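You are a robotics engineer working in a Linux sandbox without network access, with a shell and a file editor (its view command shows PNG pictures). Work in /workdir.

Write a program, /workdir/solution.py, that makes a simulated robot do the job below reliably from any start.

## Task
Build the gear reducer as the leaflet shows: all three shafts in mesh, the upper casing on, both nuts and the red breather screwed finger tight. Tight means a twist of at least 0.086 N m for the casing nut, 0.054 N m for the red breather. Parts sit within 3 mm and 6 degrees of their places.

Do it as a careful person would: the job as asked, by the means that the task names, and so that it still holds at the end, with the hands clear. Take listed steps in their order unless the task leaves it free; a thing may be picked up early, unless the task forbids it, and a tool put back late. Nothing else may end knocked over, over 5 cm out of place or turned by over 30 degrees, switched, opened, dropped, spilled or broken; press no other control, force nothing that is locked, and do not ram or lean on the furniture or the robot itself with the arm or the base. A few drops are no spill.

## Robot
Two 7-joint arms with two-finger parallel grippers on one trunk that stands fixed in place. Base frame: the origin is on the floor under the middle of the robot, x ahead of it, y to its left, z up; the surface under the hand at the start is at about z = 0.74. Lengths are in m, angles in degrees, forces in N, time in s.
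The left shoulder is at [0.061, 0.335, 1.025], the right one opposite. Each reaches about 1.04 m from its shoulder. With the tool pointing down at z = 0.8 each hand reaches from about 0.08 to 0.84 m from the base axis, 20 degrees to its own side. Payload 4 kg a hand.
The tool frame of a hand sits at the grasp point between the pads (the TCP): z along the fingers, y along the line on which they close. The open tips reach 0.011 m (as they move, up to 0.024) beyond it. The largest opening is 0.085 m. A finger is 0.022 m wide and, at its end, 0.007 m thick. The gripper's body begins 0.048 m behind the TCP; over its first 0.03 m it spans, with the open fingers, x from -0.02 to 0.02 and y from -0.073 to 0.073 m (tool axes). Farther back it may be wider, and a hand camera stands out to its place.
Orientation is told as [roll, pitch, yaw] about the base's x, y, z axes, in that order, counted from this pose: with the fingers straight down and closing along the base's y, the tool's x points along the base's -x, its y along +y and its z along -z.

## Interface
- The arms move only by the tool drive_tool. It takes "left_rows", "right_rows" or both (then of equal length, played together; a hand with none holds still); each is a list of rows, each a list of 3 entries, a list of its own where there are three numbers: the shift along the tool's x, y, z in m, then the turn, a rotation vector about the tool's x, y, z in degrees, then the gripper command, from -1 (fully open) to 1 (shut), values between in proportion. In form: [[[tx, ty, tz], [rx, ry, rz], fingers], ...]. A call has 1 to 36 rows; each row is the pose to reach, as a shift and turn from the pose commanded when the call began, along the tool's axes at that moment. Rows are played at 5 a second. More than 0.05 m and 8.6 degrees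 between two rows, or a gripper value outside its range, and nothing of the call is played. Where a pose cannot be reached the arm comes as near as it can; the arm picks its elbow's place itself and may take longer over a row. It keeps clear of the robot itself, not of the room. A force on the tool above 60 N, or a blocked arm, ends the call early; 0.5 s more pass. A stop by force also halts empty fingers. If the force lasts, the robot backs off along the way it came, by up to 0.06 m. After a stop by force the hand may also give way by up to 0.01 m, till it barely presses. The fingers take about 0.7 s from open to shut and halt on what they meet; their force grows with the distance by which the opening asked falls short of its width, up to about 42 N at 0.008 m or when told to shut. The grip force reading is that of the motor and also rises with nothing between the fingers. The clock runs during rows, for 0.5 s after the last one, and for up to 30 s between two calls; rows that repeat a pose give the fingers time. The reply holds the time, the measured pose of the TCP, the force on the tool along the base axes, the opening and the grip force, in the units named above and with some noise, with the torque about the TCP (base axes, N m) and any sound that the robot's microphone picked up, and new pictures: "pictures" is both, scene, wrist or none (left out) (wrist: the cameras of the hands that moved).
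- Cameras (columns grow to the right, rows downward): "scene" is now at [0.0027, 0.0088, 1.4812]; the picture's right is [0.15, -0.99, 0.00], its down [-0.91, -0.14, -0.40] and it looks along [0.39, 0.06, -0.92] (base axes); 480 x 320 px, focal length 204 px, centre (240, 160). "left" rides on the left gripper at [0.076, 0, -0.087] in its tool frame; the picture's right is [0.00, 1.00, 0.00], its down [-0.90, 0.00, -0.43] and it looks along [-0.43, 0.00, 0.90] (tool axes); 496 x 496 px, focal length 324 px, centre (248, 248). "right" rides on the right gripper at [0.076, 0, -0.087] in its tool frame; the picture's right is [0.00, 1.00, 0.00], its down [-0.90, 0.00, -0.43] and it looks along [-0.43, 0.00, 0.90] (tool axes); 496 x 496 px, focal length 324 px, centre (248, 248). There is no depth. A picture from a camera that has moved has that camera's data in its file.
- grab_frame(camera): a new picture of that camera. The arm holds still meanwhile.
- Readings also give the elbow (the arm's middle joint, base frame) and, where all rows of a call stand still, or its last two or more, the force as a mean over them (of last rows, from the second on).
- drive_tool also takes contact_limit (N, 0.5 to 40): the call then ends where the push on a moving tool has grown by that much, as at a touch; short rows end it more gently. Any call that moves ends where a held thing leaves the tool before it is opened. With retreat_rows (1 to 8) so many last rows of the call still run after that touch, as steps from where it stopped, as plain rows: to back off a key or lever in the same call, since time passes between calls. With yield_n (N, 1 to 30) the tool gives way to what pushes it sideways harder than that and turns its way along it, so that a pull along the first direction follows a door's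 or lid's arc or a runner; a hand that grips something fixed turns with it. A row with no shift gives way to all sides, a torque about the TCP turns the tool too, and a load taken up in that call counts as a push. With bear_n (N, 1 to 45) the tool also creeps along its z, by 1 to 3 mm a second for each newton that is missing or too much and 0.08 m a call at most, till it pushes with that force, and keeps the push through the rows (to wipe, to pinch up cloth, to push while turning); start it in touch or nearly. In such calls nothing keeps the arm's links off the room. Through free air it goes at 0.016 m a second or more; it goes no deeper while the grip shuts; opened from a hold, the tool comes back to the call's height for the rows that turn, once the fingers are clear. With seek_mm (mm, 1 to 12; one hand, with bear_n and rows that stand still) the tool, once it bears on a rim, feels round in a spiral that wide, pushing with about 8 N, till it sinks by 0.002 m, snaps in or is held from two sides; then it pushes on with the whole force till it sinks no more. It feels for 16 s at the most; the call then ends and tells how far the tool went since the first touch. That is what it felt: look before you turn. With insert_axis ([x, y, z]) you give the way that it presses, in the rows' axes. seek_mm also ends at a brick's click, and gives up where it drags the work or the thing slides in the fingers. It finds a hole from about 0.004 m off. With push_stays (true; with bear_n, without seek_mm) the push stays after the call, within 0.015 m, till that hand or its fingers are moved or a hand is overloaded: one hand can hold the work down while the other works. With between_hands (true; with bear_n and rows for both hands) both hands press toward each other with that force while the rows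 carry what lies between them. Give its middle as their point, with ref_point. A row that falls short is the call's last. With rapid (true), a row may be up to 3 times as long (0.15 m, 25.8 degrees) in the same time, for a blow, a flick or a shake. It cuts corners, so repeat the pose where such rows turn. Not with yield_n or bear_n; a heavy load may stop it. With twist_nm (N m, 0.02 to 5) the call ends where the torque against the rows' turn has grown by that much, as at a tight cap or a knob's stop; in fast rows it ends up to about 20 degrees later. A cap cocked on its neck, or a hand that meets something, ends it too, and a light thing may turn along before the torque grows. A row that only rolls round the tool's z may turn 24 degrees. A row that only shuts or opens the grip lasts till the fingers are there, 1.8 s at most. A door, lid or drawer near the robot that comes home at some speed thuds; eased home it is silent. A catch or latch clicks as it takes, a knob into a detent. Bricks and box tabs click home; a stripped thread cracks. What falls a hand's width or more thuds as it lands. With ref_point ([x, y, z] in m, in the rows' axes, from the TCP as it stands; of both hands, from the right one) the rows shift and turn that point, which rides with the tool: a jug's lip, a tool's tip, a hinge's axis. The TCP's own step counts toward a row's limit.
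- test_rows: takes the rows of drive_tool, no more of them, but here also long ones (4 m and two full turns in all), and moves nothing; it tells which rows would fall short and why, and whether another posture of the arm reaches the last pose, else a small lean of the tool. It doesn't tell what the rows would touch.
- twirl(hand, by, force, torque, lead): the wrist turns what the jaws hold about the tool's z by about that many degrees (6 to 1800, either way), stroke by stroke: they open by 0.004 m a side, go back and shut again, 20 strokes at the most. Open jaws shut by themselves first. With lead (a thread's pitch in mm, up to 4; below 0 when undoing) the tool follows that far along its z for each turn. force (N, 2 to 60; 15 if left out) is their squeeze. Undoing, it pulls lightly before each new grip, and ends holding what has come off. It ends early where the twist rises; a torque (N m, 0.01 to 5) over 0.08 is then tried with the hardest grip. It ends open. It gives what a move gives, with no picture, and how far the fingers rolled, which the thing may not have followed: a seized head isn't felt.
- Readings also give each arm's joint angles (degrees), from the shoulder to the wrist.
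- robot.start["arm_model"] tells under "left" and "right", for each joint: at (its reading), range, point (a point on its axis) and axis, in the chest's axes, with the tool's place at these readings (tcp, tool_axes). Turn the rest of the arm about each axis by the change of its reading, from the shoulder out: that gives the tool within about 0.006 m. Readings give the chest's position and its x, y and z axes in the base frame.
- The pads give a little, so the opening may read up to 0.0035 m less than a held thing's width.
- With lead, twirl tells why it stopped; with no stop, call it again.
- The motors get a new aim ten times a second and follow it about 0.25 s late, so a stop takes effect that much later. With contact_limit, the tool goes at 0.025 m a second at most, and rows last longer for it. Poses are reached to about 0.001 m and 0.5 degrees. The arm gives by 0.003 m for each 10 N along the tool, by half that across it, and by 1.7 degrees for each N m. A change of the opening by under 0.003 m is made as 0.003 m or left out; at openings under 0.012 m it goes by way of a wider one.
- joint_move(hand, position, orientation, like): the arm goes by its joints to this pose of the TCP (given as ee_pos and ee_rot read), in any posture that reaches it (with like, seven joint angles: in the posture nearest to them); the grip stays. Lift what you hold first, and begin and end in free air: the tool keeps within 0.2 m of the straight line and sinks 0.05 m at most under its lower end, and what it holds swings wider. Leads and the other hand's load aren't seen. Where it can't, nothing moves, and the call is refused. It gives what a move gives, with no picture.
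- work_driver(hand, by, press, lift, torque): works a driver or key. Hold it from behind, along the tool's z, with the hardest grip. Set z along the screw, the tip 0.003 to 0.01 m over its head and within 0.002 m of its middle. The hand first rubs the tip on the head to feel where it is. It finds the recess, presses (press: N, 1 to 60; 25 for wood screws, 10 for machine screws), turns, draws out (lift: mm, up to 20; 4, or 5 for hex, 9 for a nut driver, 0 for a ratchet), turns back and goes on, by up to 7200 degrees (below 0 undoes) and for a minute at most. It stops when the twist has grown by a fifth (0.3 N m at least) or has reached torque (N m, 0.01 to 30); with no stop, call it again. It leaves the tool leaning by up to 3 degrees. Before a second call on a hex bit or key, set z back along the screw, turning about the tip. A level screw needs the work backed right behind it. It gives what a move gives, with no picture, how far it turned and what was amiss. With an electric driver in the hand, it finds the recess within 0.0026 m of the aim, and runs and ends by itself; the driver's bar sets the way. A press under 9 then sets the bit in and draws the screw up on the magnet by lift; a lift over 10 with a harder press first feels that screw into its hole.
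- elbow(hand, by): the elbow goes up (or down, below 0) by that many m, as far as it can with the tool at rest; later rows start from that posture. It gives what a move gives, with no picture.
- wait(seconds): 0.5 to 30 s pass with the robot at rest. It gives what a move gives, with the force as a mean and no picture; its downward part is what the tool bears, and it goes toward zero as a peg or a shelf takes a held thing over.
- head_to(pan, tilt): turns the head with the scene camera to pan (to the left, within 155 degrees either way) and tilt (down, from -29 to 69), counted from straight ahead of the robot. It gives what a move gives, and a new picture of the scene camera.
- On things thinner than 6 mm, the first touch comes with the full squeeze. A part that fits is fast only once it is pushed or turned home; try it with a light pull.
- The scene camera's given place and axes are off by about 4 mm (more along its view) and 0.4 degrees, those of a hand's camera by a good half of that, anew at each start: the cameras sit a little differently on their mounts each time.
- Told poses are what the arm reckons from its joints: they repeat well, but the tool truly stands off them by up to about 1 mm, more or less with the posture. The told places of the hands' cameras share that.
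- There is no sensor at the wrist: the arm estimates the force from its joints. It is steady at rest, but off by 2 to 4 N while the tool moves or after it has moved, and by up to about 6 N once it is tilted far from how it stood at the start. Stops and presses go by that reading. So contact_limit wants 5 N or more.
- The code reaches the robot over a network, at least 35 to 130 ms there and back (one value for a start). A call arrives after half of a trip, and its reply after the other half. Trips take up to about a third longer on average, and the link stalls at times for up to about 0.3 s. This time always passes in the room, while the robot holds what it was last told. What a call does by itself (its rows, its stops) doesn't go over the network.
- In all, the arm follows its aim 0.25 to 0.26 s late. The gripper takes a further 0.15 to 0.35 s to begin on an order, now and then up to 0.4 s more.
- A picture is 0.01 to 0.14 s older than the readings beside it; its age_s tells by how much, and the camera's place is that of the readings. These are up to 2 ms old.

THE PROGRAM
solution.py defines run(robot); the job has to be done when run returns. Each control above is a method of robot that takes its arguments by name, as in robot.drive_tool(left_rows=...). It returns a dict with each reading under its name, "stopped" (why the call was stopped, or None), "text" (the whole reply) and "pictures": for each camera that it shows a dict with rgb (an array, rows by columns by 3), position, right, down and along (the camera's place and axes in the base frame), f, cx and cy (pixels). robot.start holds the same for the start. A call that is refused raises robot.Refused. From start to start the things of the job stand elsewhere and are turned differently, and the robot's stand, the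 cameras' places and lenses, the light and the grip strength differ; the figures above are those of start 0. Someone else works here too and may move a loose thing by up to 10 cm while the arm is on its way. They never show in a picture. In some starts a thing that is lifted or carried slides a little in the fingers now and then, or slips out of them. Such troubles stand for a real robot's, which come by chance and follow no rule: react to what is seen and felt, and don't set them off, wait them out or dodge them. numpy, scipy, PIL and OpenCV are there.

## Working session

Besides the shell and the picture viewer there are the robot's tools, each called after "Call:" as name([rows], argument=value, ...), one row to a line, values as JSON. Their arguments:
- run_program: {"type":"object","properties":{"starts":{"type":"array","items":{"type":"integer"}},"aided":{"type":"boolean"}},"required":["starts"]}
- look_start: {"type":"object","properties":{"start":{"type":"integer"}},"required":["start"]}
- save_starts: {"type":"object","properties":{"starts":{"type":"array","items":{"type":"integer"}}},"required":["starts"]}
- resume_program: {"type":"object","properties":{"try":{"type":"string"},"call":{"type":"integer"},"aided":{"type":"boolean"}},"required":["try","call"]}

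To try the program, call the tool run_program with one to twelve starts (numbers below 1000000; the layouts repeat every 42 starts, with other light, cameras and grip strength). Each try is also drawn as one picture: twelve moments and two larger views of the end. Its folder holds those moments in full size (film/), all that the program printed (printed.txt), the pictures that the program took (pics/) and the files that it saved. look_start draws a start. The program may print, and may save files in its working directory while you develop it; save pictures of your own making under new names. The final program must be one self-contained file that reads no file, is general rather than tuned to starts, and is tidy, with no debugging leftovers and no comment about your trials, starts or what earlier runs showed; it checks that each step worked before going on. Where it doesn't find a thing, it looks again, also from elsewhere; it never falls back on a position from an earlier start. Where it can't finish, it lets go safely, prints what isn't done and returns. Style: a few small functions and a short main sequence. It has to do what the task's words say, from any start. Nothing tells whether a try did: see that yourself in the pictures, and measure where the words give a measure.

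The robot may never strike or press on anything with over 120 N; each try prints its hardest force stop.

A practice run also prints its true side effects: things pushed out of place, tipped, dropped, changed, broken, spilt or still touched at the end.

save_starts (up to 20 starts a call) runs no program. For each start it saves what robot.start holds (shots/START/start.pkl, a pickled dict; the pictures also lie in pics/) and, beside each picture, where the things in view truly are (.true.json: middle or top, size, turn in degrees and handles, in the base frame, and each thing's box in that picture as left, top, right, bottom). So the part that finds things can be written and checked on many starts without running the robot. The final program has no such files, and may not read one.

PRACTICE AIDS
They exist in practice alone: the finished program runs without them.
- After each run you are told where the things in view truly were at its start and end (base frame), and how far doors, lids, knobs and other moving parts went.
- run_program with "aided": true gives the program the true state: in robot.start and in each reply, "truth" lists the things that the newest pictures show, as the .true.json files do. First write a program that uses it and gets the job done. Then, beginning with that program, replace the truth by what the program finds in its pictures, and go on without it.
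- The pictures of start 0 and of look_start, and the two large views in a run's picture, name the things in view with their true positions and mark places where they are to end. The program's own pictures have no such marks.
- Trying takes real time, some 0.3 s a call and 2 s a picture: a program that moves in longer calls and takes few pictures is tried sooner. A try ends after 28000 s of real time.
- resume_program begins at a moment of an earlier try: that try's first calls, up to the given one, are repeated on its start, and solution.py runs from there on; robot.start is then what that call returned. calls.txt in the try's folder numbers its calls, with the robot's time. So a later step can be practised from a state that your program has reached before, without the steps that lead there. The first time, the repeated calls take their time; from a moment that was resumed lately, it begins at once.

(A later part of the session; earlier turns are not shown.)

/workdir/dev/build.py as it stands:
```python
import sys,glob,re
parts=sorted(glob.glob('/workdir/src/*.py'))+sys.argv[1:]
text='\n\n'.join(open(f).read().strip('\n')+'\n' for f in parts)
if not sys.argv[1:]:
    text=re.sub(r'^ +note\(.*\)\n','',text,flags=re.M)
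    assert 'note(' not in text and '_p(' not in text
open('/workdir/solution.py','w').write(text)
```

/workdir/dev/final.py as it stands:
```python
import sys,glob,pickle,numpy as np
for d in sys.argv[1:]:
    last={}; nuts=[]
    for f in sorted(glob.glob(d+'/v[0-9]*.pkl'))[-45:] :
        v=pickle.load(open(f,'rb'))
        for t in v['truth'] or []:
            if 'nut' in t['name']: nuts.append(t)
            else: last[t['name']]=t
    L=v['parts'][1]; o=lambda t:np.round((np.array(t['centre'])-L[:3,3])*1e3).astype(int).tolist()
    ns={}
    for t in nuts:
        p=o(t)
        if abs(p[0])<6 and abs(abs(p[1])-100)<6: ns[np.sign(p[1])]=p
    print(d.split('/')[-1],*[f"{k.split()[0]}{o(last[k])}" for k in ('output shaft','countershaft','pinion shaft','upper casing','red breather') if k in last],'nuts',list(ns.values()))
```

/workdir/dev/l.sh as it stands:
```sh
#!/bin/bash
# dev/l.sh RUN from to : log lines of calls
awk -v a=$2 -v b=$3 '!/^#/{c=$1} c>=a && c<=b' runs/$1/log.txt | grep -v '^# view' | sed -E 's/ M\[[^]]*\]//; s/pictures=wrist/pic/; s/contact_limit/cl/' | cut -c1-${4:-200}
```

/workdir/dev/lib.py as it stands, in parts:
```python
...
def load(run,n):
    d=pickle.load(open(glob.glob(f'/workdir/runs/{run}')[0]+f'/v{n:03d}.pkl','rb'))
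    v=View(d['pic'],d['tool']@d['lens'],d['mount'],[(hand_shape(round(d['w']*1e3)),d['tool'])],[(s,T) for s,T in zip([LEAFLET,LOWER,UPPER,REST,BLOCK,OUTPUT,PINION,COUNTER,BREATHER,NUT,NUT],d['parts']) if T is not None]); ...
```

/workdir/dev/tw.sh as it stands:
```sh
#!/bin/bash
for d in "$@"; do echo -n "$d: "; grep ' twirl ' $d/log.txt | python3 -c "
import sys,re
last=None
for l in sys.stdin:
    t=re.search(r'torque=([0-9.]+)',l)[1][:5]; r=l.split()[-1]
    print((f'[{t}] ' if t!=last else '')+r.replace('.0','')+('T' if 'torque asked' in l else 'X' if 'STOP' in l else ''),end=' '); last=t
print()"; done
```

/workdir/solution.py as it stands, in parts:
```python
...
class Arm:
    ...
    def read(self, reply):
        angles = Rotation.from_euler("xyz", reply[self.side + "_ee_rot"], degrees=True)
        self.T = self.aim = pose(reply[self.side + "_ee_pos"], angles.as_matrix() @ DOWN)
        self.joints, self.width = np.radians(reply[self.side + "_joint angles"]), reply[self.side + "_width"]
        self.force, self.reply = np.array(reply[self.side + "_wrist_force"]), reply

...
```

```bash
cd /workdir && python3 dev/final.py runs/043_start14[6-9] runs/043_start15[01]; dev/tw.sh runs/043_start14[6-9] runs/043_start15[01] | cut -c1-220 | tail -60
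```

```text
043_start146 output[15, -37, 0] countershaft[0, 8, 0] pinion[-14, 53, 0] upper[0, 0, 24] red[0, -14, 54] nuts [[0, -100, 27], [0, 100, 27]]
043_start147 output[15, -38, 0] countershaft[0, 7, 0] pinion[-13, 52, 0] upper[0, -1, 24] red[0, -15, 54] nuts [[0, -101, 27], [0, 99, 27]]
043_start148 output[17, -37, 0] countershaft[1, 8, 0] pinion[-12, 53, 0] upper[1, 0, 24] red[1, -14, 54] nuts [[1, -100, 27], [1, 100, 27]]
043_start149 output[17, -37, -1] countershaft[1, 8, -1] pinion[-13, 53, -1] upper[1, 0, 23] red[1, -14, 53] nuts [[1, -100, 26], [1, 100, 26]]
043_start150 output[15, -37, 0] countershaft[1, 8, 0] pinion[-14, 53, 0] upper[0, 0, 24] red[0, -14, 54] nuts [[0, 100, 27], [0, -100, 27]]
043_start151 output[15, -36, 0] countershaft[0, 9, 0] pinion[-14, 54, 0] upper[0, 1, 24] red[0, -13, 54] nuts [[0, -99, 27], [0, 101, 27]]
runs/043_start146: [0.22] 540 540 540 175T 2T 540 540 540 184T 2T [0.18] 540 540 205T 2T 
runs/043_start147: [0.192] 540 540 540 169T 2T [0.197] 540 540 540 165T 2T [0.18] 540 540 211T 1T 
runs/043_start148: [0.22] 540 540 540 185T 2T 540 540 540 175T 1T [0.18] 540 540 196T 2T 
runs/043_start149: [0.194] 540 540 540 165T 2T [0.193] 540 540 540 185T 2T [0.18] 540 540 195T 0T 
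runs/043_start150: [0.162] 540 540 540 175T 2T [0.160] 540 540 540 165T 2T [0.165] 540 540 210T 74T 2T 
runs/043_start151: [0.22] 540 540 540 200T 2T 540 540 540 169T 2T [0.18] 540 540 211T 0T 
```

```bash
cd /workdir && cat dev/ev.sh; dev/ev.sh 043_start150 2>/dev/null | cut -c1-220 | tail -60
```

```text
#!/bin/bash
# dev/ev.sh RUN : events
awk '!/^#/{c=$1} /^# view/{if(!a)a=$3;b=$3;next} /^# (STEP|DROP|MISHAP|GIVEN|likeness|RSS|relay|seated|plan .* none|find )/{if(a)printf "   [v%s-%s]\n",a,b;a="";print c,$0}' runs/$1/log.txt | sed -E 's/ x\[[^]]*\]//; s/# //' | cut -c1-${2:-150} | awk '/STEP 2 /{p=1} p'
97 STEP 2 output shaft
   [v31-37]
128 seated [-0.1, 0.2, 0.1] z[-0.002, 0.004, 1.0]
128 STEP 3 countershaft
   [v38-44]
157 seated [-0.2, -0.1, -0.1] z[0.001, 0.001, 1.0]
157 seated [-0.9, 0.4, 0.8] z[-0.006, -0.001, 1.0]
157 STEP 4 pinion shaft
   [v45-51]
185 seated [0.2, 0.3, -0.3] z[0.003, -0.0, 1.0]
185 seated [0.0, -1.0, 0.7] z[0.001, -0.002, 1.0]
185 seated [-0.1, 0.4, -0.0] z[-0.012, -0.023, 1.0]
185 STEP 5 upper casing
   [v52-58]
215 seated [0.5, 0.2, -0.1] z[0.001, -0.0, 1.0]
215 STEP 6 casing nut
   [v59-65]
264 seated [-0.1, 0.2, -0.5] z[-0.0, -0.0, 1.0]
264 STEP 7 casing nut
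   [v66-72]
314 seated [0.3, -0.1, 0.6] z[0.0, -0.0, 1.0]
314 STEP 8 red breather
   [v73-76]
326 plan red breather none
   [v77-78]
344 relay red breather [8.2s]
   [v79-81]
354 MISHAP the red breather is not where it was
354 STEP 9 red breather
361 MISHAP the right arm: it fell short
361 STEP 10 red breather
   [v82-99]
421 likeness red breather [0.51, 0.0]
421 find red breather [533.4, -150.1, 749.8] z[-0.051, 0.995, 0.085] [19.0s]
   [v100-103]
433 plan red breather none
   [v104-105]
451 relay red breather [6.7s]
   [v106-117]
524 seated [0.3, 0.2, 0.5] z[0.0, 0.0, 1.0]
527 RSS 433
```

View /workdir/runs/043_start150/film.png

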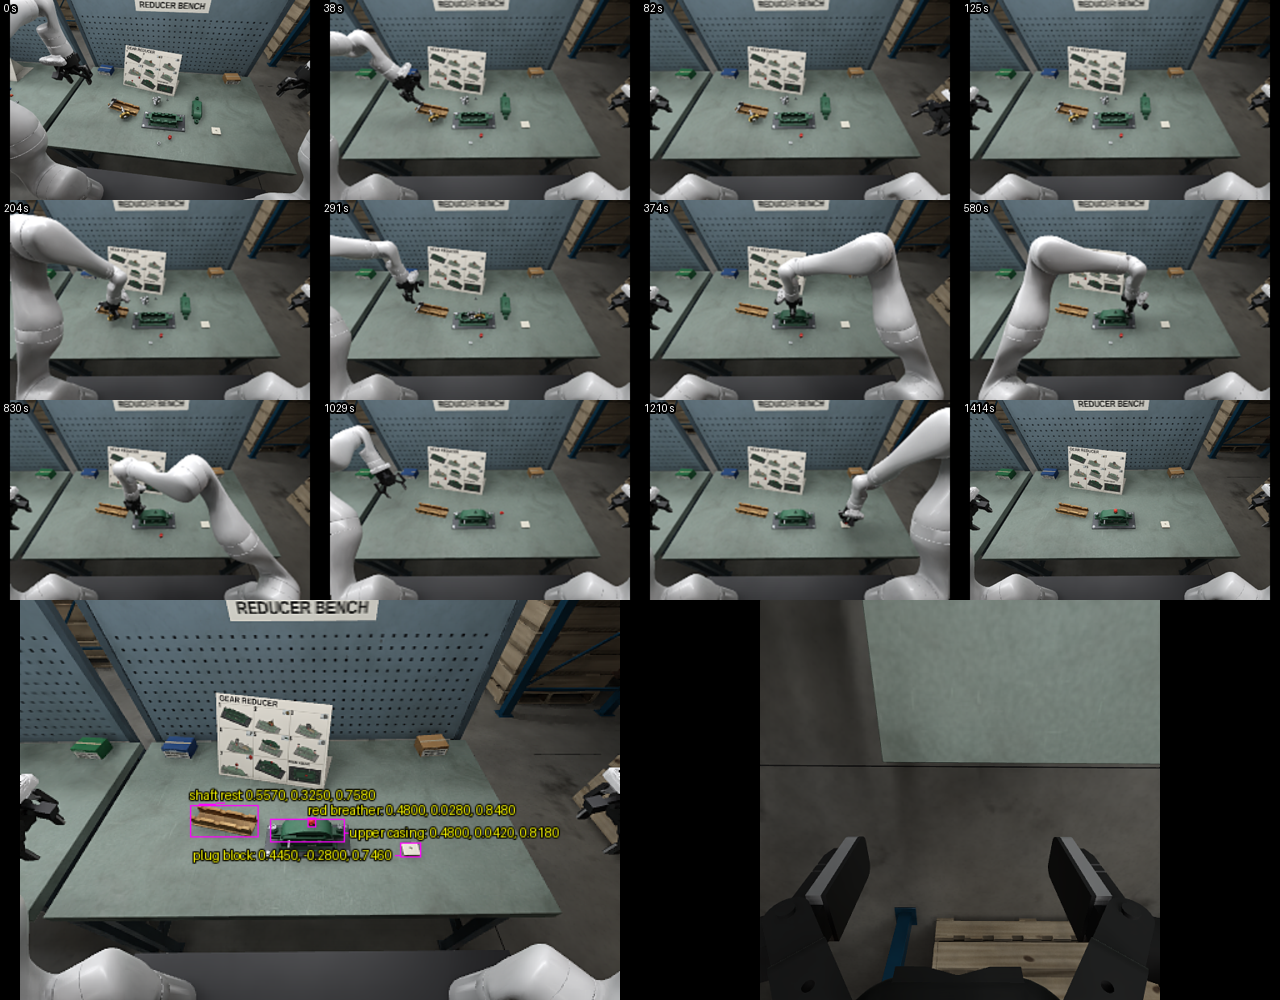

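```bash
cd /workdir && dev/l.sh 043_start150 344 365 230; echo; dev/l.sh 043_start150 505 527 230
```

```text
344 945.1 l D 5 p[440.0 -155.2 813.4] r[-0.4 0.4 150.4] F[-1.7 1.0 -2.6] w32.4 g0.0 q[65.0 56.0 28.0 66.0 -25.0 64.0 -7.0]   
# relay red breather [8.2s]
345 951.3 l D 27 p[348.5 619.6 979.4] r[-0.2 -0.2 90.2] F[-1.5 -0.2 -1.8] w32.4 g0.0 q[-17.0 19.0 38.0 100.0 -13.0 65.0 148.0]   
347 955.3 r D 16 p[449.4 -207.8 852.5] r[0.0 34.9 -89.8] F[1.2 -1.1 -1.1] w85.3 g0.0 q[-26.0 36.0 -25.0 115.0 -33.0 39.0 122.0]   
348 956.2 r D 1 pic p[449.3 -207.8 852.5] r[0.0 34.9 -89.8] F[1.3 -1.1 -1.1] w85.3 g0.2 q[-26.0 36.0 -25.0 115.0 -33.0 39.0 122.0]   
350 958.5 r D 7 p[449.9 -157.0 844.8] r[0.3 5.1 -89.9] F[0.6 -0.3 -0.6] w85.3 g0.0 q[20.0 30.0 -1.0 109.0 -7.0 39.0 75.0]   
351 959.3 r D 1 pic p[449.9 -157.0 844.8] r[0.3 5.2 -89.9] F[0.6 -0.3 -0.5] w85.3 g0.0 q[20.0 30.0 -1.0 109.0 -7.0 39.0 75.0]   
# settle red breather v[79, 80] [451.6, -161.2, 749.4] z[-0.874, 0.481, 0.07] x[-0.061, 0.034, -0.998] moved [-0.1, -0.1, -0.0] s[0.63, 0.5]
# settle red breather v[79, 80] [451.7, -161.1, 748.9] z[-0.875, 0.479, 0.063] x[-0.028, 0.079, -0.996] moved [0.0, -0.0, 0.0] s[0.63, 0.53]
# plan red breather right grip [425.4, -146.8, 764.3] z[0.7, -0.385, -0.602] x[-0.527, 0.29, -0.799] to [441.8, -268.1, 782.4] z[0.14, -0.526, -0.839] x[0.216, -0.81, 0.545]
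353 966.4 r D 19 p[393.4 -129.2 791.6] r[0.2 -53.0 -29.1] F[1.0 -0.6 0.2] w85.3 g0.1 q[88.0 53.0 24.0 127.0 71.0 35.0 11.0]   
354 967.2 r D 1 pic p[393.5 -129.1 791.8] r[0.2 -52.9 -29.1] F[0.9 -0.6 0.2] w85.3 g0.0 q[88.0 53.0 24.0 127.0 71.0 35.0 11.0]   
# reach_for BREATHER v[81] [451.7, -160.9, 748.8] z[-0.874, 0.481, 0.07] x[-0.059, 0.037, -0.998] moved [0.0, 0.3, -0.6] [0.2, -0.1, -0.0] s[0.01]
# MISHAP the red breather is not where it was
# ENDED 8 call 354 cpu 12
# STEP 9 red breather
355 968.4 r wait seconds=0.5 p[393.5 -129.2 791.8] r[0.2 -52.9 -29.1] F[0.8 -0.6 0.1] w85.3 g0.0 q[88.0 53.0 24.0 127.0 71.0 35.0 11.0]   
356 976.9 r D 25 p[418.3 -341.8 910.0] r[-24.9 18.4 95.7] F[2.0 -0.6 -2.2] w85.3 g0.1 q[-32.0 74.0 -116.0 138.0 82.0 118.0 175.0]   right hand out of reach approached as far as the arm can: row 22 (row 22: joint 6 7 at its end (1 
357 977.8 r elbow hand=right by=0.2 p[418.3 -341.8 910.1] r[-24.9 18.5 95.6] F[1.9 -0.7 -1.9] w85.3 g0.1 q[-32.0 74.0 -116.0 138.0 82.0 118.0 175.0]   
358 978.8 r D 24 p[417.0 -341.6 910.2] r[-24.9 18.4 95.6] F[1.0 -0.4 -1.7] w85.3 g0.2 q[-32.0 74.0 -116.0 138.0 82.0 117.0 175.0]   right hand out of reach approached as far as the arm can: row 2 (row 2: joint 6 7 at its end (1 is
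359 979.7 r elbow hand=right by=0.2 p[417.1 -341.7 910.2] r[-24.9 18.4 95.6] F[1.1 -0.4 -1.7] w85.3 g0.1 q[-32.0 74.0 -116.0 138.0 82.0 117.0 175.0]   
360 980.8 r D 25 p[417.6 -342.0 909.8] r[-24.8 18.9 95.6] F[0.5 -0.5 -1.6] w85.3 g0.0 q[-32.0 74.0 -116.0 138.0 82.0 118.0 175.0]   right hand out of reach approached as far as the arm can: row 2 (row 2: joint 6 7 at its end (1 is
361 981.7 r elbow hand=right by=0.2 p[417.6 -342.0 909.9] r[-24.8 18.9 95.6] F[0.5 -0.5 -1.7] w85.3 g0.0 q[-32.0 74.0 -116.0 138.0 82.0 118.0 175.0]   
# MISHAP the right arm: it fell short
# ENDED 9 call 361 cpu 0
# STEP 10 red breather
362 982.8 r wait seconds=0.5 p[417.6 -342.0 909.8] r[-24.8 18.9 95.6] F[0.6 -0.5 -1.6] w85.3 g0.0 q[-32.0 74.0 -116.0 138.0 82.0 118.0 175.0]   
363 988.3 r D 24 p[362.6 -570.9 967.1] r[2.2 -4.6 -56.3] F[-0.4 0.1 -0.7] w85.3 g0.0 q[-88.0 62.0 -109.0 107.0 62.0 95.0 98.0]   
364 990.3 r D 7 p[350.5 -620.3 980.2] r[0.0 0.1 -89.8] F[1.1 0.1 -0.2] w85.3 g0.1 q[-90.0 59.0 -102.0 96.0 57.0 96.0 79.0]   
365 996.1 r joint_move hand=right p[350.2 -620.1 980.2] r[-0.1 0.2 -89.9] F[-0.1 -0.1 -0.6] w85.3 g0.0 q[-38.0 18.0 10.0 98.0 -3.0 65.0 139.0]   

505 1284.6 r D 2 p[479.7 27.5 872.7] r[0.2 -0.3 145.3] F[-0.1 -0.9 -0.7] w29.5 g0.1 q[52.0 43.0 21.0 79.0 -16.0 62.0 -63.0]   
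506 1330.1 r twirl hand=right by=540 lead=1.5 torque=0.16575 force=20 p[480.7 27.6 869.6] r[0.7 0.0 145.7] F[-1.3 0.1 -1.1] w29.5 g0.1 q[48.0 42.0 14.0 78.0 -10.0 61.0 -67.0]  540.0 
507 1331.3 r D 3 p[480.7 27.6 869.7] r[0.7 0.0 145.7] F[-1.4 0.2 -1.1] w29.5 g0.0 q[48.0 42.0 14.0 78.0 -10.0 61.0 -67.0]   
508 1332.3 r D 2 p[480.0 27.8 870.4] r[0.0 0.1 145.7] F[0.1 -1.2 -1.2] w29.5 g0.2 q[48.0 42.0 14.0 79.0 -11.0 60.0 -67.0]   
509 1359.7 r twirl hand=right by=540 lead=1.5 torque=0.16575 force=20 p[480.2 27.5 870.0] r[0.3 -0.1 167.2] F[-0.3 -0.2 0.7] w29.9 g0.0 q[44.0 42.0 7.0 78.0 -5.0 60.0 -49.0] STOP the twist at the wrist rose to the torque asked for
510 1360.9 r D 3 p[480.2 27.5 870.1] r[0.3 -0.1 167.2] F[-0.4 -0.2 0.6] w29.9 g0.0 q[44.0 42.0 7.0 78.0 -5.0 60.0 -49.0]   
511 1362.0 r D 2 p[481.3 27.6 869.1] r[0.3 -0.1 167.2] F[-0.7 -1.8 0.0] w29.9 g0.1 q[44.0 42.0 7.0 78.0 -5.0 60.0 -49.0]   
512 1376.6 r twirl hand=right by=180 lead=1.5 torque=0.16575 force=20 p[480.6 28.5 869.0] r[-0.2 -0.4 91.0] F[-0.2 -0.6 -1.0] w31.0 g0.1 q[54.0 43.0 26.0 80.0 -20.0 61.0 -114.0] STOP the twist at the wrist rose to the torque asked
513 1377.8 r D 3 p[480.6 28.5 869.0] r[-0.2 -0.4 91.0] F[-0.1 -0.6 -1.0] w31.0 g0.2 q[54.0 43.0 26.0 80.0 -20.0 61.0 -114.0]   
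514 1378.9 r D 2 p[480.7 27.5 869.4] r[-0.2 0.1 91.0] F[0.1 -0.7 -0.8] w31.0 g0.0 q[55.0 43.0 26.0 79.0 -20.0 62.0 -115.0]   
515 1390.7 r twirl hand=right by=180 lead=1.5 torque=0.16575 force=20 p[480.7 28.1 869.3] r[-0.2 0.1 81.2] F[-0.2 -0.9 -1.2] w32.8 g0.0 q[56.0 44.0 28.0 79.0 -22.0 62.0 -123.0] STOP the twist at the wrist rose to the torque asked 
516 1392.3 r D 3 p[480.7 28.1 869.3] r[-0.2 0.1 81.2] F[-0.2 -1.0 -1.2] w43.6 g0.1 q[56.0 44.0 28.0 79.0 -22.0 62.0 -123.0]   
517 1394.0 r D 5 p[480.5 27.8 914.3] r[-0.2 0.0 81.2] F[0.4 -0.9 -0.4] w43.6 g0.0 q[56.0 41.0 29.0 76.0 -20.0 68.0 -124.0]   
519 1399.8 r D 24 p[479.7 -8.9 923.3] r[-16.7 23.8 -126.8] F[1.0 -0.7 -0.1] w85.3 g0.0 q[3.0 33.0 -28.0 98.0 -17.0 40.0 42.0]   
520 1401.8 r D 7 p[480.3 -17.4 924.9] r[-0.1 34.8 -90.0] F[0.1 -0.6 -0.7] w85.3 g0.0 q[-10.0 37.0 -42.0 101.0 -14.0 36.0 77.0]   
521 1402.7 r D 1 pic p[480.2 -17.4 925.0] r[-0.1 34.8 -90.0] F[0.1 -0.6 -0.7] w85.3 g0.0 q[-10.0 37.0 -42.0 101.0 -14.0 36.0 77.0]   
523 1405.1 r D 7 p[479.8 30.7 936.4] r[0.0 5.3 -90.0] F[0.4 -0.5 -1.4] w85.3 g0.1 q[28.0 37.0 -19.0 77.0 8.0 64.0 44.0]   
524 1405.9 r D 1 pic p[479.9 30.6 936.7] r[0.0 5.3 -90.0] F[0.3 -0.5 -1.3] w85.3 g0.1 q[28.0 37.0 -19.0 77.0 8.0 64.0 44.0]   
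# settle red breather v[116, 117] [480.6, 27.1, 842.8] z[0.0, -0.0, 1.0] x[-0.827, 0.563, 0.0] moved [0.5, -0.6, 0.7] s[0.67, 0.52]
# true_up LOWER v[116, 117] [480.4, 41.5, 794.5] z[0.0, -0.0, 1.0] x[0.0, -1.0, -0.0] moved [0.1, -0.3, 0.5] [0.0, 0.0, 0.1] s[0.65, 0.67]
# seated [0.3, 0.2, 0.5] z[0.0, 0.0, 1.0] x[-0.563, -0.826, 0.0]
# DONE 10 call 524 cpu 38
525 1407.2 r wait seconds=0.5 p[479.8 30.6 936.5] r[0.0 5.3 -90.1] F[0.2 -0.5 -1.3] w85.3 g0.1 q[28.0 37.0 -19.0 77.0 8.0 64.0 44.0]   
526 1412.5 r D 23 p[351.1 -620.0 982.7] r[0.1 -0.1 -89.8] F[0.0 -1.5 -1.5] w85.3 g0.0 q[-48.0 18.0 -4.0 98.0 1.0 65.0 134.0]   
527 1413.7 l wait seconds=0.5 p[349.4 619.3 979.3] r[-0.1 -0.1 89.9] F[-1.9 2.7 -1.5] w85.3 g0.1 q[-33.0 17.0 16.0 99.0 -5.0 64.0 141.0]   
# RSS 433
```

```bash
cd /workdir && python3 dev/build.py && cmp solution.py dev/final_candidate_043.py && python3 - <<'E'
import ast,re
s=open('/workdir/solution.py').read()
t=ast.parse(s)
names=[n.name for n in ast.walk(t) if isinstance(n,(ast.FunctionDef,ast.ClassDef))]
for n in t.body:
    if isinstance(n,ast.Assign):
        names+=[x.id for tg in n.targets for x in ast.walk(tg) if isinstance(x,ast.Name)]
    if isinstance(n,(ast.Import,ast.ImportFrom)):
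        names+=[a.asname or a.name for a in n.names]
print('used once only:',[n for n in set(names) if len(re.findall(r'\b'+n+r'\b',s))<2])
print('truth/open/pickle:',re.findall(r'truth|open\(|pickle|note\(',s))
print(len(s.splitlines()),'lines')
E
md5sum solution.py
```

```text
used once only: []
truth/open/pickle: []
1747 lines
40765ac89fe982911e60a58bdd0a4f2f  solution.py
```

Call:
run_program(starts=[30,31,32,33,34,35])

```text
start 30: the program ran to its end; ended at 1160 s after 398 calls; force stops 0; side effects: none; picture: runs/044_start30/film.png
truly, at the start (base frame, m): output shaft middle [0.286, 0.292, 0.762], turned 18.0 degrees; countershaft middle [0.303, 0.121, 0.772], turned 136.0 degrees; pinion shaft middle [0.417, 0.404, 0.782], turned -53.0 degrees; upper casing middle [0.522, -0.268, 0.764], turned -58.0 degrees; casing nut middle [0.57, -0.017, 0.745], turned 146.0 degrees; casing nut middle [0.269, -0.166, 0.745], turned 84.0 degrees; red breather middle [0.327, -0.274, 0.75], turned 173.0 degrees; shaft rest middle [0.475, 0.35, 0.758], turned -53.0 degrees; plug block middle [0.395, -0.28, 0.746], turned -90.0 degrees; leaflet middle [0.756, 0.013, 0.873], turned -86.0 degrees
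truly, at the end (base frame, m): output shaft middle [0.445, 0.005, 0.794], turned -90.0 degrees; pinion shaft middle [0.417, 0.095, 0.794], turned -90.0 degrees; upper casing middle [0.43, 0.042, 0.818], turned -90.0 degrees; casing nut middle [0.43, 0.142, 0.821], turned 108.0 degrees; shaft rest middle [0.475, 0.35, 0.758], turned -53.0 degrees; plug block middle [0.395, -0.28, 0.746], turned -90.0 degrees
The gear reducer is built.

start 31: the program ran to its end; ended at 1610 s after 659 calls; force stops 0; side effects: none; picture: runs/044_start31/film.png
truly, at the start (base frame, m): output shaft middle [0.697, 0.157, 0.762], turned -60.0 degrees; countershaft middle [0.619, -0.069, 0.772], turned -44.0 degrees; pinion shaft middle [0.431, 0.321, 0.782], turned -80.0 degrees; upper casing middle [0.675, -0.347, 0.764], turned -87.0 degrees; casing nut middle [0.628, 0.02, 0.745], turned 45.0 degrees; casing nut middle [0.391, -0.168, 0.745], turned 149.0 degrees; red breather middle [0.469, -0.294, 0.75], turned -31.0 degrees; shaft rest middle [0.458, 0.247, 0.758], turned -80.0 degrees; plug block middle [0.495, -0.38, 0.746], turned -90.0 degrees
truly, at the end (base frame, m): output shaft middle [0.545, -0.095, 0.794], turned -90.0 degrees; pinion shaft middle [0.516, -0.005, 0.794], turned -90.0 degrees; upper casing middle [0.53, -0.058, 0.818], turned -90.0 degrees; casing nut middle [0.53, 0.042, 0.821], turned 168.0 degrees; red breather middle [0.53, -0.072, 0.848], turned -75.0 degrees; plug block middle [0.495, -0.38, 0.746], turned -90.0 degrees; shaft rest middle [0.458, 0.247, 0.758], turned -80.0 degrees
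the right arm: stopped in row 6 (right hand): the held thing left the tool
the upper casing has shifted in the fingers
the left arm: stopped in row 5 (left hand): the held thing left the tool
The gear reducer is built.

start 32: the program ran to its end; ended at 4284 s after 2376 calls; force stops 0; side effects: none; picture: runs/044_start32/film.png
truly, at the start (base frame, m): output shaft middle [0.747, 0.144, 0.762], turned -38.0 degrees; countershaft middle [0.418, 0.158, 0.772], turned -114.0 degrees; pinion shaft middle [0.65, 0.429, 0.782], turned -70.0 degrees; upper casing middle [0.637, -0.226, 0.764], turned -84.0 degrees; casing nut middle [0.825, -0.083, 0.745], turned 135.0 degrees; casing nut middle [0.505, -0.122, 0.745], turned -155.0 degrees; red breather middle [0.422, 0.071, 0.75], turned -98.0 degrees; shaft rest middle [0.689, 0.36, 0.758], turned -70.0 degrees; plug block middle [0.545, -0.23, 0.746], turned -90.0 degrees
truly, at the end (base frame, m): upper casing middle [0.58, 0.092, 0.818], turned -90.0 degrees
the left arm: stopped in row 15 (left hand): the held thing left the tool
the left arm: stopped in row 10 (left hand): the held thing left the tool
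the right arm: stopped in row 4 (right hand): the held thing left the tool
the red breather was not found
the red breather was not found
the red breather was not found
the red breather was not found
the red breather was not found
the red breather was not found
the red breather was not found
the red breather was not found
the red breather was not found
the red breather was not found
the red breather was not found
the red breather was not found
the red breather was not found
the red breather was not found
the red breather was not found
Not done: red breather

start 33: the program ran to its end; ended at 1309 s after 485 calls; force stops 0; side effects: none; picture: runs/044_start33/film.png
truly, at the start (base frame, m): output shaft middle [0.639, -0.004, 0.762], turned 34.0 degrees; countershaft middle [0.519, 0.147, 0.771], turned 45.0 degrees; pinion shaft middle [0.482, 0.358, 0.782], turned -89.0 degrees; upper casing middle [0.357, -0.156, 0.764], turned -96.0 degrees; casing nut middle [0.569, -0.258, 0.745], turned -174.0 degrees; casing nut middle [0.611, -0.098, 0.745], turned -160.0 degrees; red breather middle [0.561, -0.186, 0.75], turned -138.0 degrees; plug block middle [0.445, -0.33, 0.746], turned -90.0 degrees; shaft rest middle [0.497, 0.28, 0.758], turned -89.0 degrees; leaflet middle [0.84, -0.039, 0.873], turned -93.0 degrees
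truly, at the end (base frame, m): upper casing middle [0.48, -0.008, 0.818], turned -90.0 degrees; plug block middle [0.446, -0.33, 0.746], turned -90.0 degrees; shaft rest middle [0.497, 0.28, 0.758], turned -90.0 degrees
the casing nut is not where it was
The gear reducer is built.

start 34: the program ran to its end; ended at 1366 s after 540 calls; force stops 0; side effects: none; picture: runs/044_start34/film.png
truly, at the start (base frame, m): output shaft middle [0.314, 0.246, 0.762], turned 41.0 degrees; countershaft middle [0.582, 0.046, 0.766], turned 23.0 degrees; pinion shaft middle [0.592, 0.378, 0.782], turned -124.0 degrees; upper casing middle [0.286, -0.151, 0.764], turned -95.0 degrees; casing nut middle [0.465, -0.156, 0.745], turned 91.0 degrees; casing nut middle [0.532, -0.075, 0.745], turned -7.0 degrees; red breather middle [0.601, -0.25, 0.75], turned -132.0 degrees; plug block middle [0.395, -0.28, 0.746], turned -90.0 degrees; shaft rest middle [0.56, 0.306, 0.758], turned -124.0 degrees; leaflet middle [0.825, 0.037, 0.873], turned -87.0 degrees
truly, at the end (base frame, m): output shaft middle [0.445, 0.005, 0.794], turned -90.0 degrees; pinion shaft middle [0.417, 0.095, 0.794], turned -90.0 degrees; upper casing middle [0.43, 0.042, 0.818], turned -90.0 degrees; casing nut middle [0.43, 0.142, 0.821], turned -2.0 degrees; red breather middle [0.43, 0.028, 0.848], turned 180.0 degrees; plug block middle [0.395, -0.28, 0.746], turned -90.0 degrees; shaft rest middle [0.56, 0.306, 0.758], turned -124.0 degrees
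the right arm: stopped in row 28 (right hand): the held thing left the tool
the casing nut is not where it was
The gear reducer is built.

start 35: the program ran to its end; ended at 1516 s after 637 calls; force stops 0; side effects: none; picture: runs/044_start35/film.png
truly, at the start (base frame, m): output shaft middle [0.704, 0.234, 0.762], turned 45.0 degrees; countershaft middle [0.425, 0.035, 0.772], turned -136.0 degrees; pinion shaft middle [0.522, 0.233, 0.782], turned -93.0 degrees; upper casing middle [0.619, -0.392, 0.764], turned -108.0 degrees; casing nut middle [0.619, -0.164, 0.745], turned 109.0 degrees; casing nut middle [0.338, -0.267, 0.745], turned -87.0 degrees; red breather middle [0.418, -0.153, 0.75], turned 165.0 degrees; shaft rest middle [0.531, 0.154, 0.758], turned -93.0 degrees
truly, at the end (base frame, m): upper casing middle [0.53, -0.108, 0.818], turned -90.0 degrees; red breather middle [0.53, -0.122, 0.848], turned -140.0 degrees; plug block middle [0.495, -0.43, 0.746], turned -90.0 degrees
the left arm: stopped in row 10 (left hand): the held thing left the tool
the left arm: stopped in row 36 (left hand): the held thing left the tool
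the right arm: stopped in row 16 (right hand): the held thing left the tool
The gear reducer is built.
```

View /workdir/runs/044_start32/film.png

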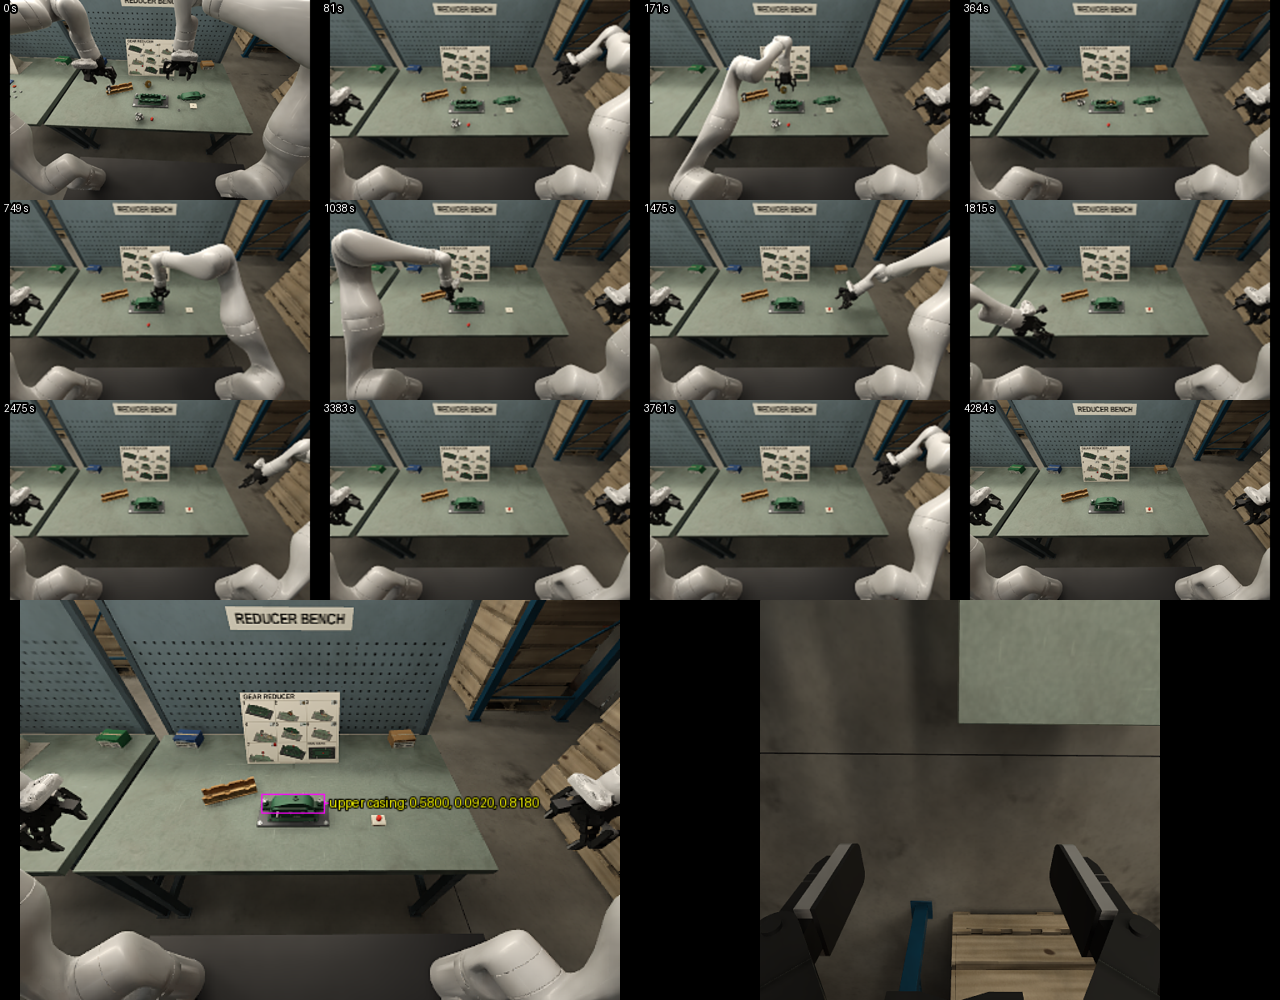

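```bash
cd /workdir && ls runs/044_start32 runs/044_start32/film && ls runs/044_start32/pics | wc -l && ls runs/044_start32/pics | head -20 && head -5 runs/044_start32/calls.txt && grep -n -i "twirl\|left the tool\|stopped" runs/044_start32/calls.txt | cut -c1-200 | head -60
```

```text
runs/044_start32:
calls.txt
film
film.png
pics
printed.txt
solution.py

runs/044_start32/film:
00_0s.png
01_81s.png
02_171s.png
03_364s.png
04_749s.png
05_1038s.png
06_1475s.png
07_1815s.png
08_2475s.png
09_3383s.png
10_3761s.png
11_4284s.png
1410
000_left.json
000_left.png
000_right.json
000_right.png
000_scene.json
000_scene.png
005_scene.json
005_scene.png
008_left.json
008_left.png
012_left.json
012_left.png
016_left.json
016_left.png
019_left.json
019_left.png
023_left.json
023_left.png
026_left.json
026_left.png
1 3.6 s drive_tool
2 7.3 s joint_move
3 12.0 s drive_tool
4 13.1 s head_to
5 13.5 s test_rows
320:320 608.4 s twirl
323:323 656.8 s twirl
326:326 705.1 s twirl
329:329 735.0 s twirl
332:332 749.0 s twirl
470:470 1036.6 s twirl
473:473 1084.6 s twirl
476:476 1132.8 s twirl
479:479 1162.3 s twirl
482:482 1176.5 s twirl
```

```bash
cd /workdir && sed -n 482,640p runs/044_start32/calls.txt | awk '{printf "%s:%s:%s ", $1,$2,$4} END{print ""}' | fold -w 220; ls runs/044_start32/pics | grep png | awk -F_ '$1>480 && $1<700' | tr '\n' ' '; cat runs/044_start32/pics/008_left.json; cat dev/reg.py
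```

```text
482:1176.5:twirl 483:1178.1:drive_tool 484:1179.7:drive_tool 485:1179.9:test_rows 486:1183.9:drive_tool 487:1184.7:drive_tool 488:1184.8:test_rows 489:1186.8:drive_tool 490:1187.7:drive_tool 491:1192.1:drive_tool 492:119
2.2:test_rows 493:1196.0:drive_tool 494:1196.8:drive_tool 495:1197.0:test_rows 496:1199.0:drive_tool 497:1199.8:drive_tool 498:1203.9:drive_tool 499:1204.1:test_rows 500:1208.5:drive_tool 501:1209.3:drive_tool 502:1209.4
:test_rows 503:1211.5:drive_tool 504:1212.3:drive_tool 505:1217.2:drive_tool 506:1217.4:test_rows 507:1217.6:test_rows 508:1217.8:test_rows 509:1218.0:test_rows 510:1218.2:test_rows 511:1225.3:drive_tool 512:1226.9:elbow
 513:1227.7:drive_tool 514:1229.7:drive_tool 515:1230.7:drive_tool 516:1232.7:drive_tool 517:1234.5:drive_tool 518:1235.9:drive_tool 519:1236.8:drive_tool 520:1237.8:test_rows 521:1245.7:drive_tool 522:1247.9:drive_tool 
523:1248.7:drive_tool 524:1250.1:drive_tool 525:1251.9:drive_tool 526:1254.0:drive_tool 527:1255.6:drive_tool 528:1255.7:test_rows 529:1259.8:drive_tool 530:1260.5:drive_tool 531:1260.7:test_rows 532:1262.7:drive_tool 53
3:1263.5:drive_tool 534:1264.9:test_rows 535:1268.0:drive_tool 536:1270.2:elbow 537:1271.0:drive_tool 538:1272.8:drive_tool 539:1273.8:drive_tool 540:1275.8:drive_tool 541:1277.4:drive_tool 542:1278.8:drive_tool 543:1279
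.6:drive_tool 544:1281.4:test_rows 545:1282.5:drive_tool 546:1283.6:wait 547:1285.2:drive_tool 548:1286.8:drive_tool 549:1290.9:drive_tool 550:1292.0:wait 551:1292.2:test_rows 552:1296.6:drive_tool 553:1297.4:drive_tool 
554:1297.6:test_rows 555:1300.0:drive_tool 556:1300.8:drive_tool 557:1301.1:test_rows 558:1303.5:drive_tool 559:1304.3:drive_tool 560:1304.5:test_rows 561:1307.1:drive_tool 562:1307.9:drive_tool 563:1308.1:test_rows 564:
1310.5:drive_tool 565:1311.3:drive_tool 566:1311.5:test_rows 567:1313.9:drive_tool 568:1314.7:drive_tool 569:1314.8:test_rows 570:1317.5:drive_tool 571:1318.3:drive_tool 572:1318.4:test_rows 573:1320.9:drive_tool 574:132
1.7:drive_tool 575:1321.8:test_rows 576:1324.0:drive_tool 577:1324.9:drive_tool 578:1328.2:drive_tool 579:1328.3:test_rows 580:1332.7:drive_tool 581:1333.5:drive_tool 582:1333.7:test_rows 583:1336.1:drive_tool 584:1336.9
:drive_tool 585:1337.1:test_rows 586:1339.5:drive_tool 587:1340.3:drive_tool 588:1340.5:test_rows 589:1342.9:drive_tool 590:1343.7:drive_tool 591:1343.9:test_rows 592:1346.3:drive_tool 593:1347.1:drive_tool 594:1347.3:te
st_rows 595:1349.7:drive_tool 596:1350.5:drive_tool 597:1350.7:test_rows 598:1353.3:drive_tool 599:1354.1:drive_tool 600:1354.3:test_rows 601:1356.7:drive_tool 602:1357.5:drive_tool 603:1357.7:test_rows 604:1359.9:drive_
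tool 605:1360.7:drive_tool 606:1380.3:drive_tool 607:1380.5:test_rows 608:1385.1:drive_tool 609:1385.9:drive_tool 610:1386.1:test_rows 611:1388.5:drive_tool 612:1389.3:drive_tool 613:1389.6:test_rows 614:1392.4:drive_too
l 615:1393.2:drive_tool 616:1393.6:test_rows 617:1396.2:drive_tool 618:1397.0:drive_tool 619:1397.2:test_rows 620:1400.2:drive_tool 621:1401.0:drive_tool 622:1401.2:test_rows 623:1403.6:drive_tool 624:1404.4:drive_tool 6
25:1404.6:test_rows 626:1407.2:drive_tool 627:1408.0:drive_tool 628:1408.2:test_rows 629:1410.4:drive_tool 630:1411.2:drive_tool 631:1411.4:test_rows 632:1413.4:drive_tool 633:1414.2:drive_tool 634:1417.7:drive_tool 635:
1417.8:test_rows 636:1422.5:drive_tool 637:1423.3:drive_tool 638:1423.5:test_rows 639:1425.9:drive_tool 640:1426.7:drive_tool 
482_right.png 485_right.png 488_right.png 492_right.png 495_right.png 499_left.png 505_left.png 508_left.png 537_left.png 540_left.png 545_right.png 548_right.png 552_left.png 555_left.png 564_right.png 570_right.png 574_right.png 582_right.png 585_right.png 589_right.png 595_right.png 605_left.png 608_left.png 611_left.png 614_left.png 617_left.png 620_left.png 623_left.png 626_left.png 629_left.png 634_right.png 637_right.png 640_right.png 643_right.png 646_right.png 649_right.png 652_right.png 655_right.png 658_right.png 662_left.png 665_left.png 668_left.png 671_left.png 675_left.png 678_left.png 681_left.png 684_left.png 687_left.png 691_right.png 694_right.png 697_right.png {"position": [0.3199, 0.078, 1.0802], "right": [-1.0, -0.0007, 0.0045], "down": [-0.0006, 0.9999, 0.0118], "along": [-0.0045, 0.0117, -0.9999], "f": 324.4, "cx": 248.0, "cy": 248.0, "age_s": 0.032}import sys
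exec(open('/workdir/dev/lib.py').read())
L=[]
def note(*a): L.append(a)
for run in sys.argv[1:]:
    d=f'/workdir/runs/{run}'
    st=pickle.load(open(d+'/state1.pkl','rb'))
    V=[load(run,n) for n in range(1,19)]
    for v in V: v.mount=st['arms'][v.d['side']=='right'][0]
    class R: start=st['start']
    job=Job(R); job.leaflet.T,job.lower.T=st['parts'][0][0],st['parts'][1][0]
    p=pickle.load(open(sorted(glob.glob(d+'/s[0-9]*.pkl'))[-1],'rb'))['pic']; job.leaflet.T=refine(LEAFLET,shifted(find_leaflet(View(p,camera_pose(p))),-X*0.012),V,(20,20,0.1,0.05,0.05,5),(12,10,8,6,4,3,2))[0]
    t=time.time(); L.clear(); take_stock(job,V); out=[]
    for p,(T,f),l in zip(job.loose,st['parts'][2:],L):
        if p.T is None: out.append(p.name+f' NONE {l[2]}'); continue
        ref=[U for q,(U,_) in zip(job.loose,st['parts'][2:]) if q.shape is p.shape and U is not None]
        if p.shape is NUT: ref=[pose(t['centre']) for v in V for t in v.d['truth'] or [] if 'nut' in t['name']]
        U=min(ref,key=lambda U:gap(U,p.T)[0])
        a=norm(swing(U[:3,2],p.T[:3,2]))/DEG
        out.append(f"{p.name.split()[0]} {gap(U,p.T)[0]*1e3:.0f}mm {min(a,180-a) if p.shape is NUT else a:.0f}d {l[2][0]}")
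    print(run,f'{time.time()-t:.0f}s',' | '.join(out),flush=True)
```

```bash
cd /workdir && cat > dev/pm.py <<'E'
import sys,glob,json,cv2,numpy as np
run,cols,x,y,z,half,lo,hi=sys.argv[1],int(sys.argv[2]),*map(float,sys.argv[3:7]),int(sys.argv[7]),int(sys.argv[8])
ims=[]
for f in sorted(glob.glob(f'/workdir/runs/{run}/pics/*.png'),key=lambda f:int(f.split('/')[-1].split('_')[0])):
    n=int(f.split('/')[-1].split('_')[0])
    if not lo<=n<=hi or 'scene' in f: continue
    c=json.load(open(f[:-3]+'json')); d=np.array([x,y,z])-c['position']
    q=np.array([d@c['right'],d@c['down'],d@c['along']])
    if q[2]<0.02: continue
    u,v=q[:2]/q[2]*c['f']+(c['cx'],c['cy'])
    if not(5<u<490 and 5<v<490): continue
    r=half*c['f']/q[2]; s=100/r
    im=cv2.warpAffine(cv2.imread(f),np.array([[s,0,100-s*u],[0,s,100-s*v]]),(200,200),flags=cv2.INTER_CUBIC)
    cv2.putText(im,f.split('/')[-1][:-4],(2,12),0,0.45,(0,255,255),1); ims.append(im)
ims=ims[:36]
while len(ims)%cols: ims.append(np.zeros((200,200,3),np.uint8))
cv2.imwrite('/workdir/dev/m.png',np.vstack([np.hstack(ims[i:i+cols]) for i in range(0,len(ims),cols)]))
E
python3 dev/pm.py 044_start32 6 0.545 -0.23 0.757 0.04 480 700; cat dev/lib.py
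```

```text
import glob,pickle,json,time
for _f in sorted(glob.glob('/workdir/src/*.py')): exec(compile(open(_f).read(),_f,'exec'))
def draw(v,items,sc=3,pad=12,size=None,gamma=1):
    U=[]
    for sh,T in items:
        i=v.edges_of(sh,T,[it for it in items if it[1] is not T]);U.append(v.pixels(place(T,sh.points[i])))
    U=np.vstack(U) if U else np.zeros((0,2))
    if len(U) and pad is not None: lo=np.maximum(U.min(0)-pad,0).astype(int);hi=np.minimum(U.max(0)+pad,v.size).astype(int)
    else: lo=np.zeros(2,int);hi=v.size
    if size: sc=size/max(hi-lo)
    im=cv2.resize(v.rgb[lo[1]:hi[1],lo[0]:hi[0],::-1],None,fx=sc,fy=sc,interpolation=cv2.INTER_CUBIC)
    if gamma!=1: im=(255*(im/255.)**gamma).astype(np.uint8)
    for u in ((U-lo+0.5)*sc-0.5): cv2.circle(im,tuple((u*8).astype(int)),6,(255,0,255),-1,cv2.LINE_AA,3)
    return im
def tile(ims,cols,out='dev/m.png'):
    h=max(i.shape[0] for i in ims);w=max(i.shape[1] for i in ims)
    ims=[cv2.copyMakeBorder(i,0,h-i.shape[0],0,w-i.shape[1],0) for i in ims]
    while len(ims)%cols: ims.append(ims[0]*0)
    cv2.imwrite(out,np.vstack([np.hstack(ims[i:i+cols]) for i in range(0,len(ims),cols)]))
class Fake:
    def __init__(s,n): s.start=pickle.load(open(f'/workdir/shots/{n}/start.pkl','rb'))
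def load(run,n):
    d=pickle.load(open(glob.glob(f'/workdir/runs/{run}')[0]+f'/v{n:03d}.pkl','rb'))
    v=View(d['pic'],d['tool']@d['lens'],d['mount'],[(hand_shape(round(d['w']*1e3)),d['tool'])],[(s,T) for s,T in zip([LEAFLET,LOWER,UPPER,REST,BLOCK,OUTPUT,PINION,COUNTER,BREATHER,NUT,NUT],d['parts']) if T is not None]);v.d=d;v.n=n;return v
```

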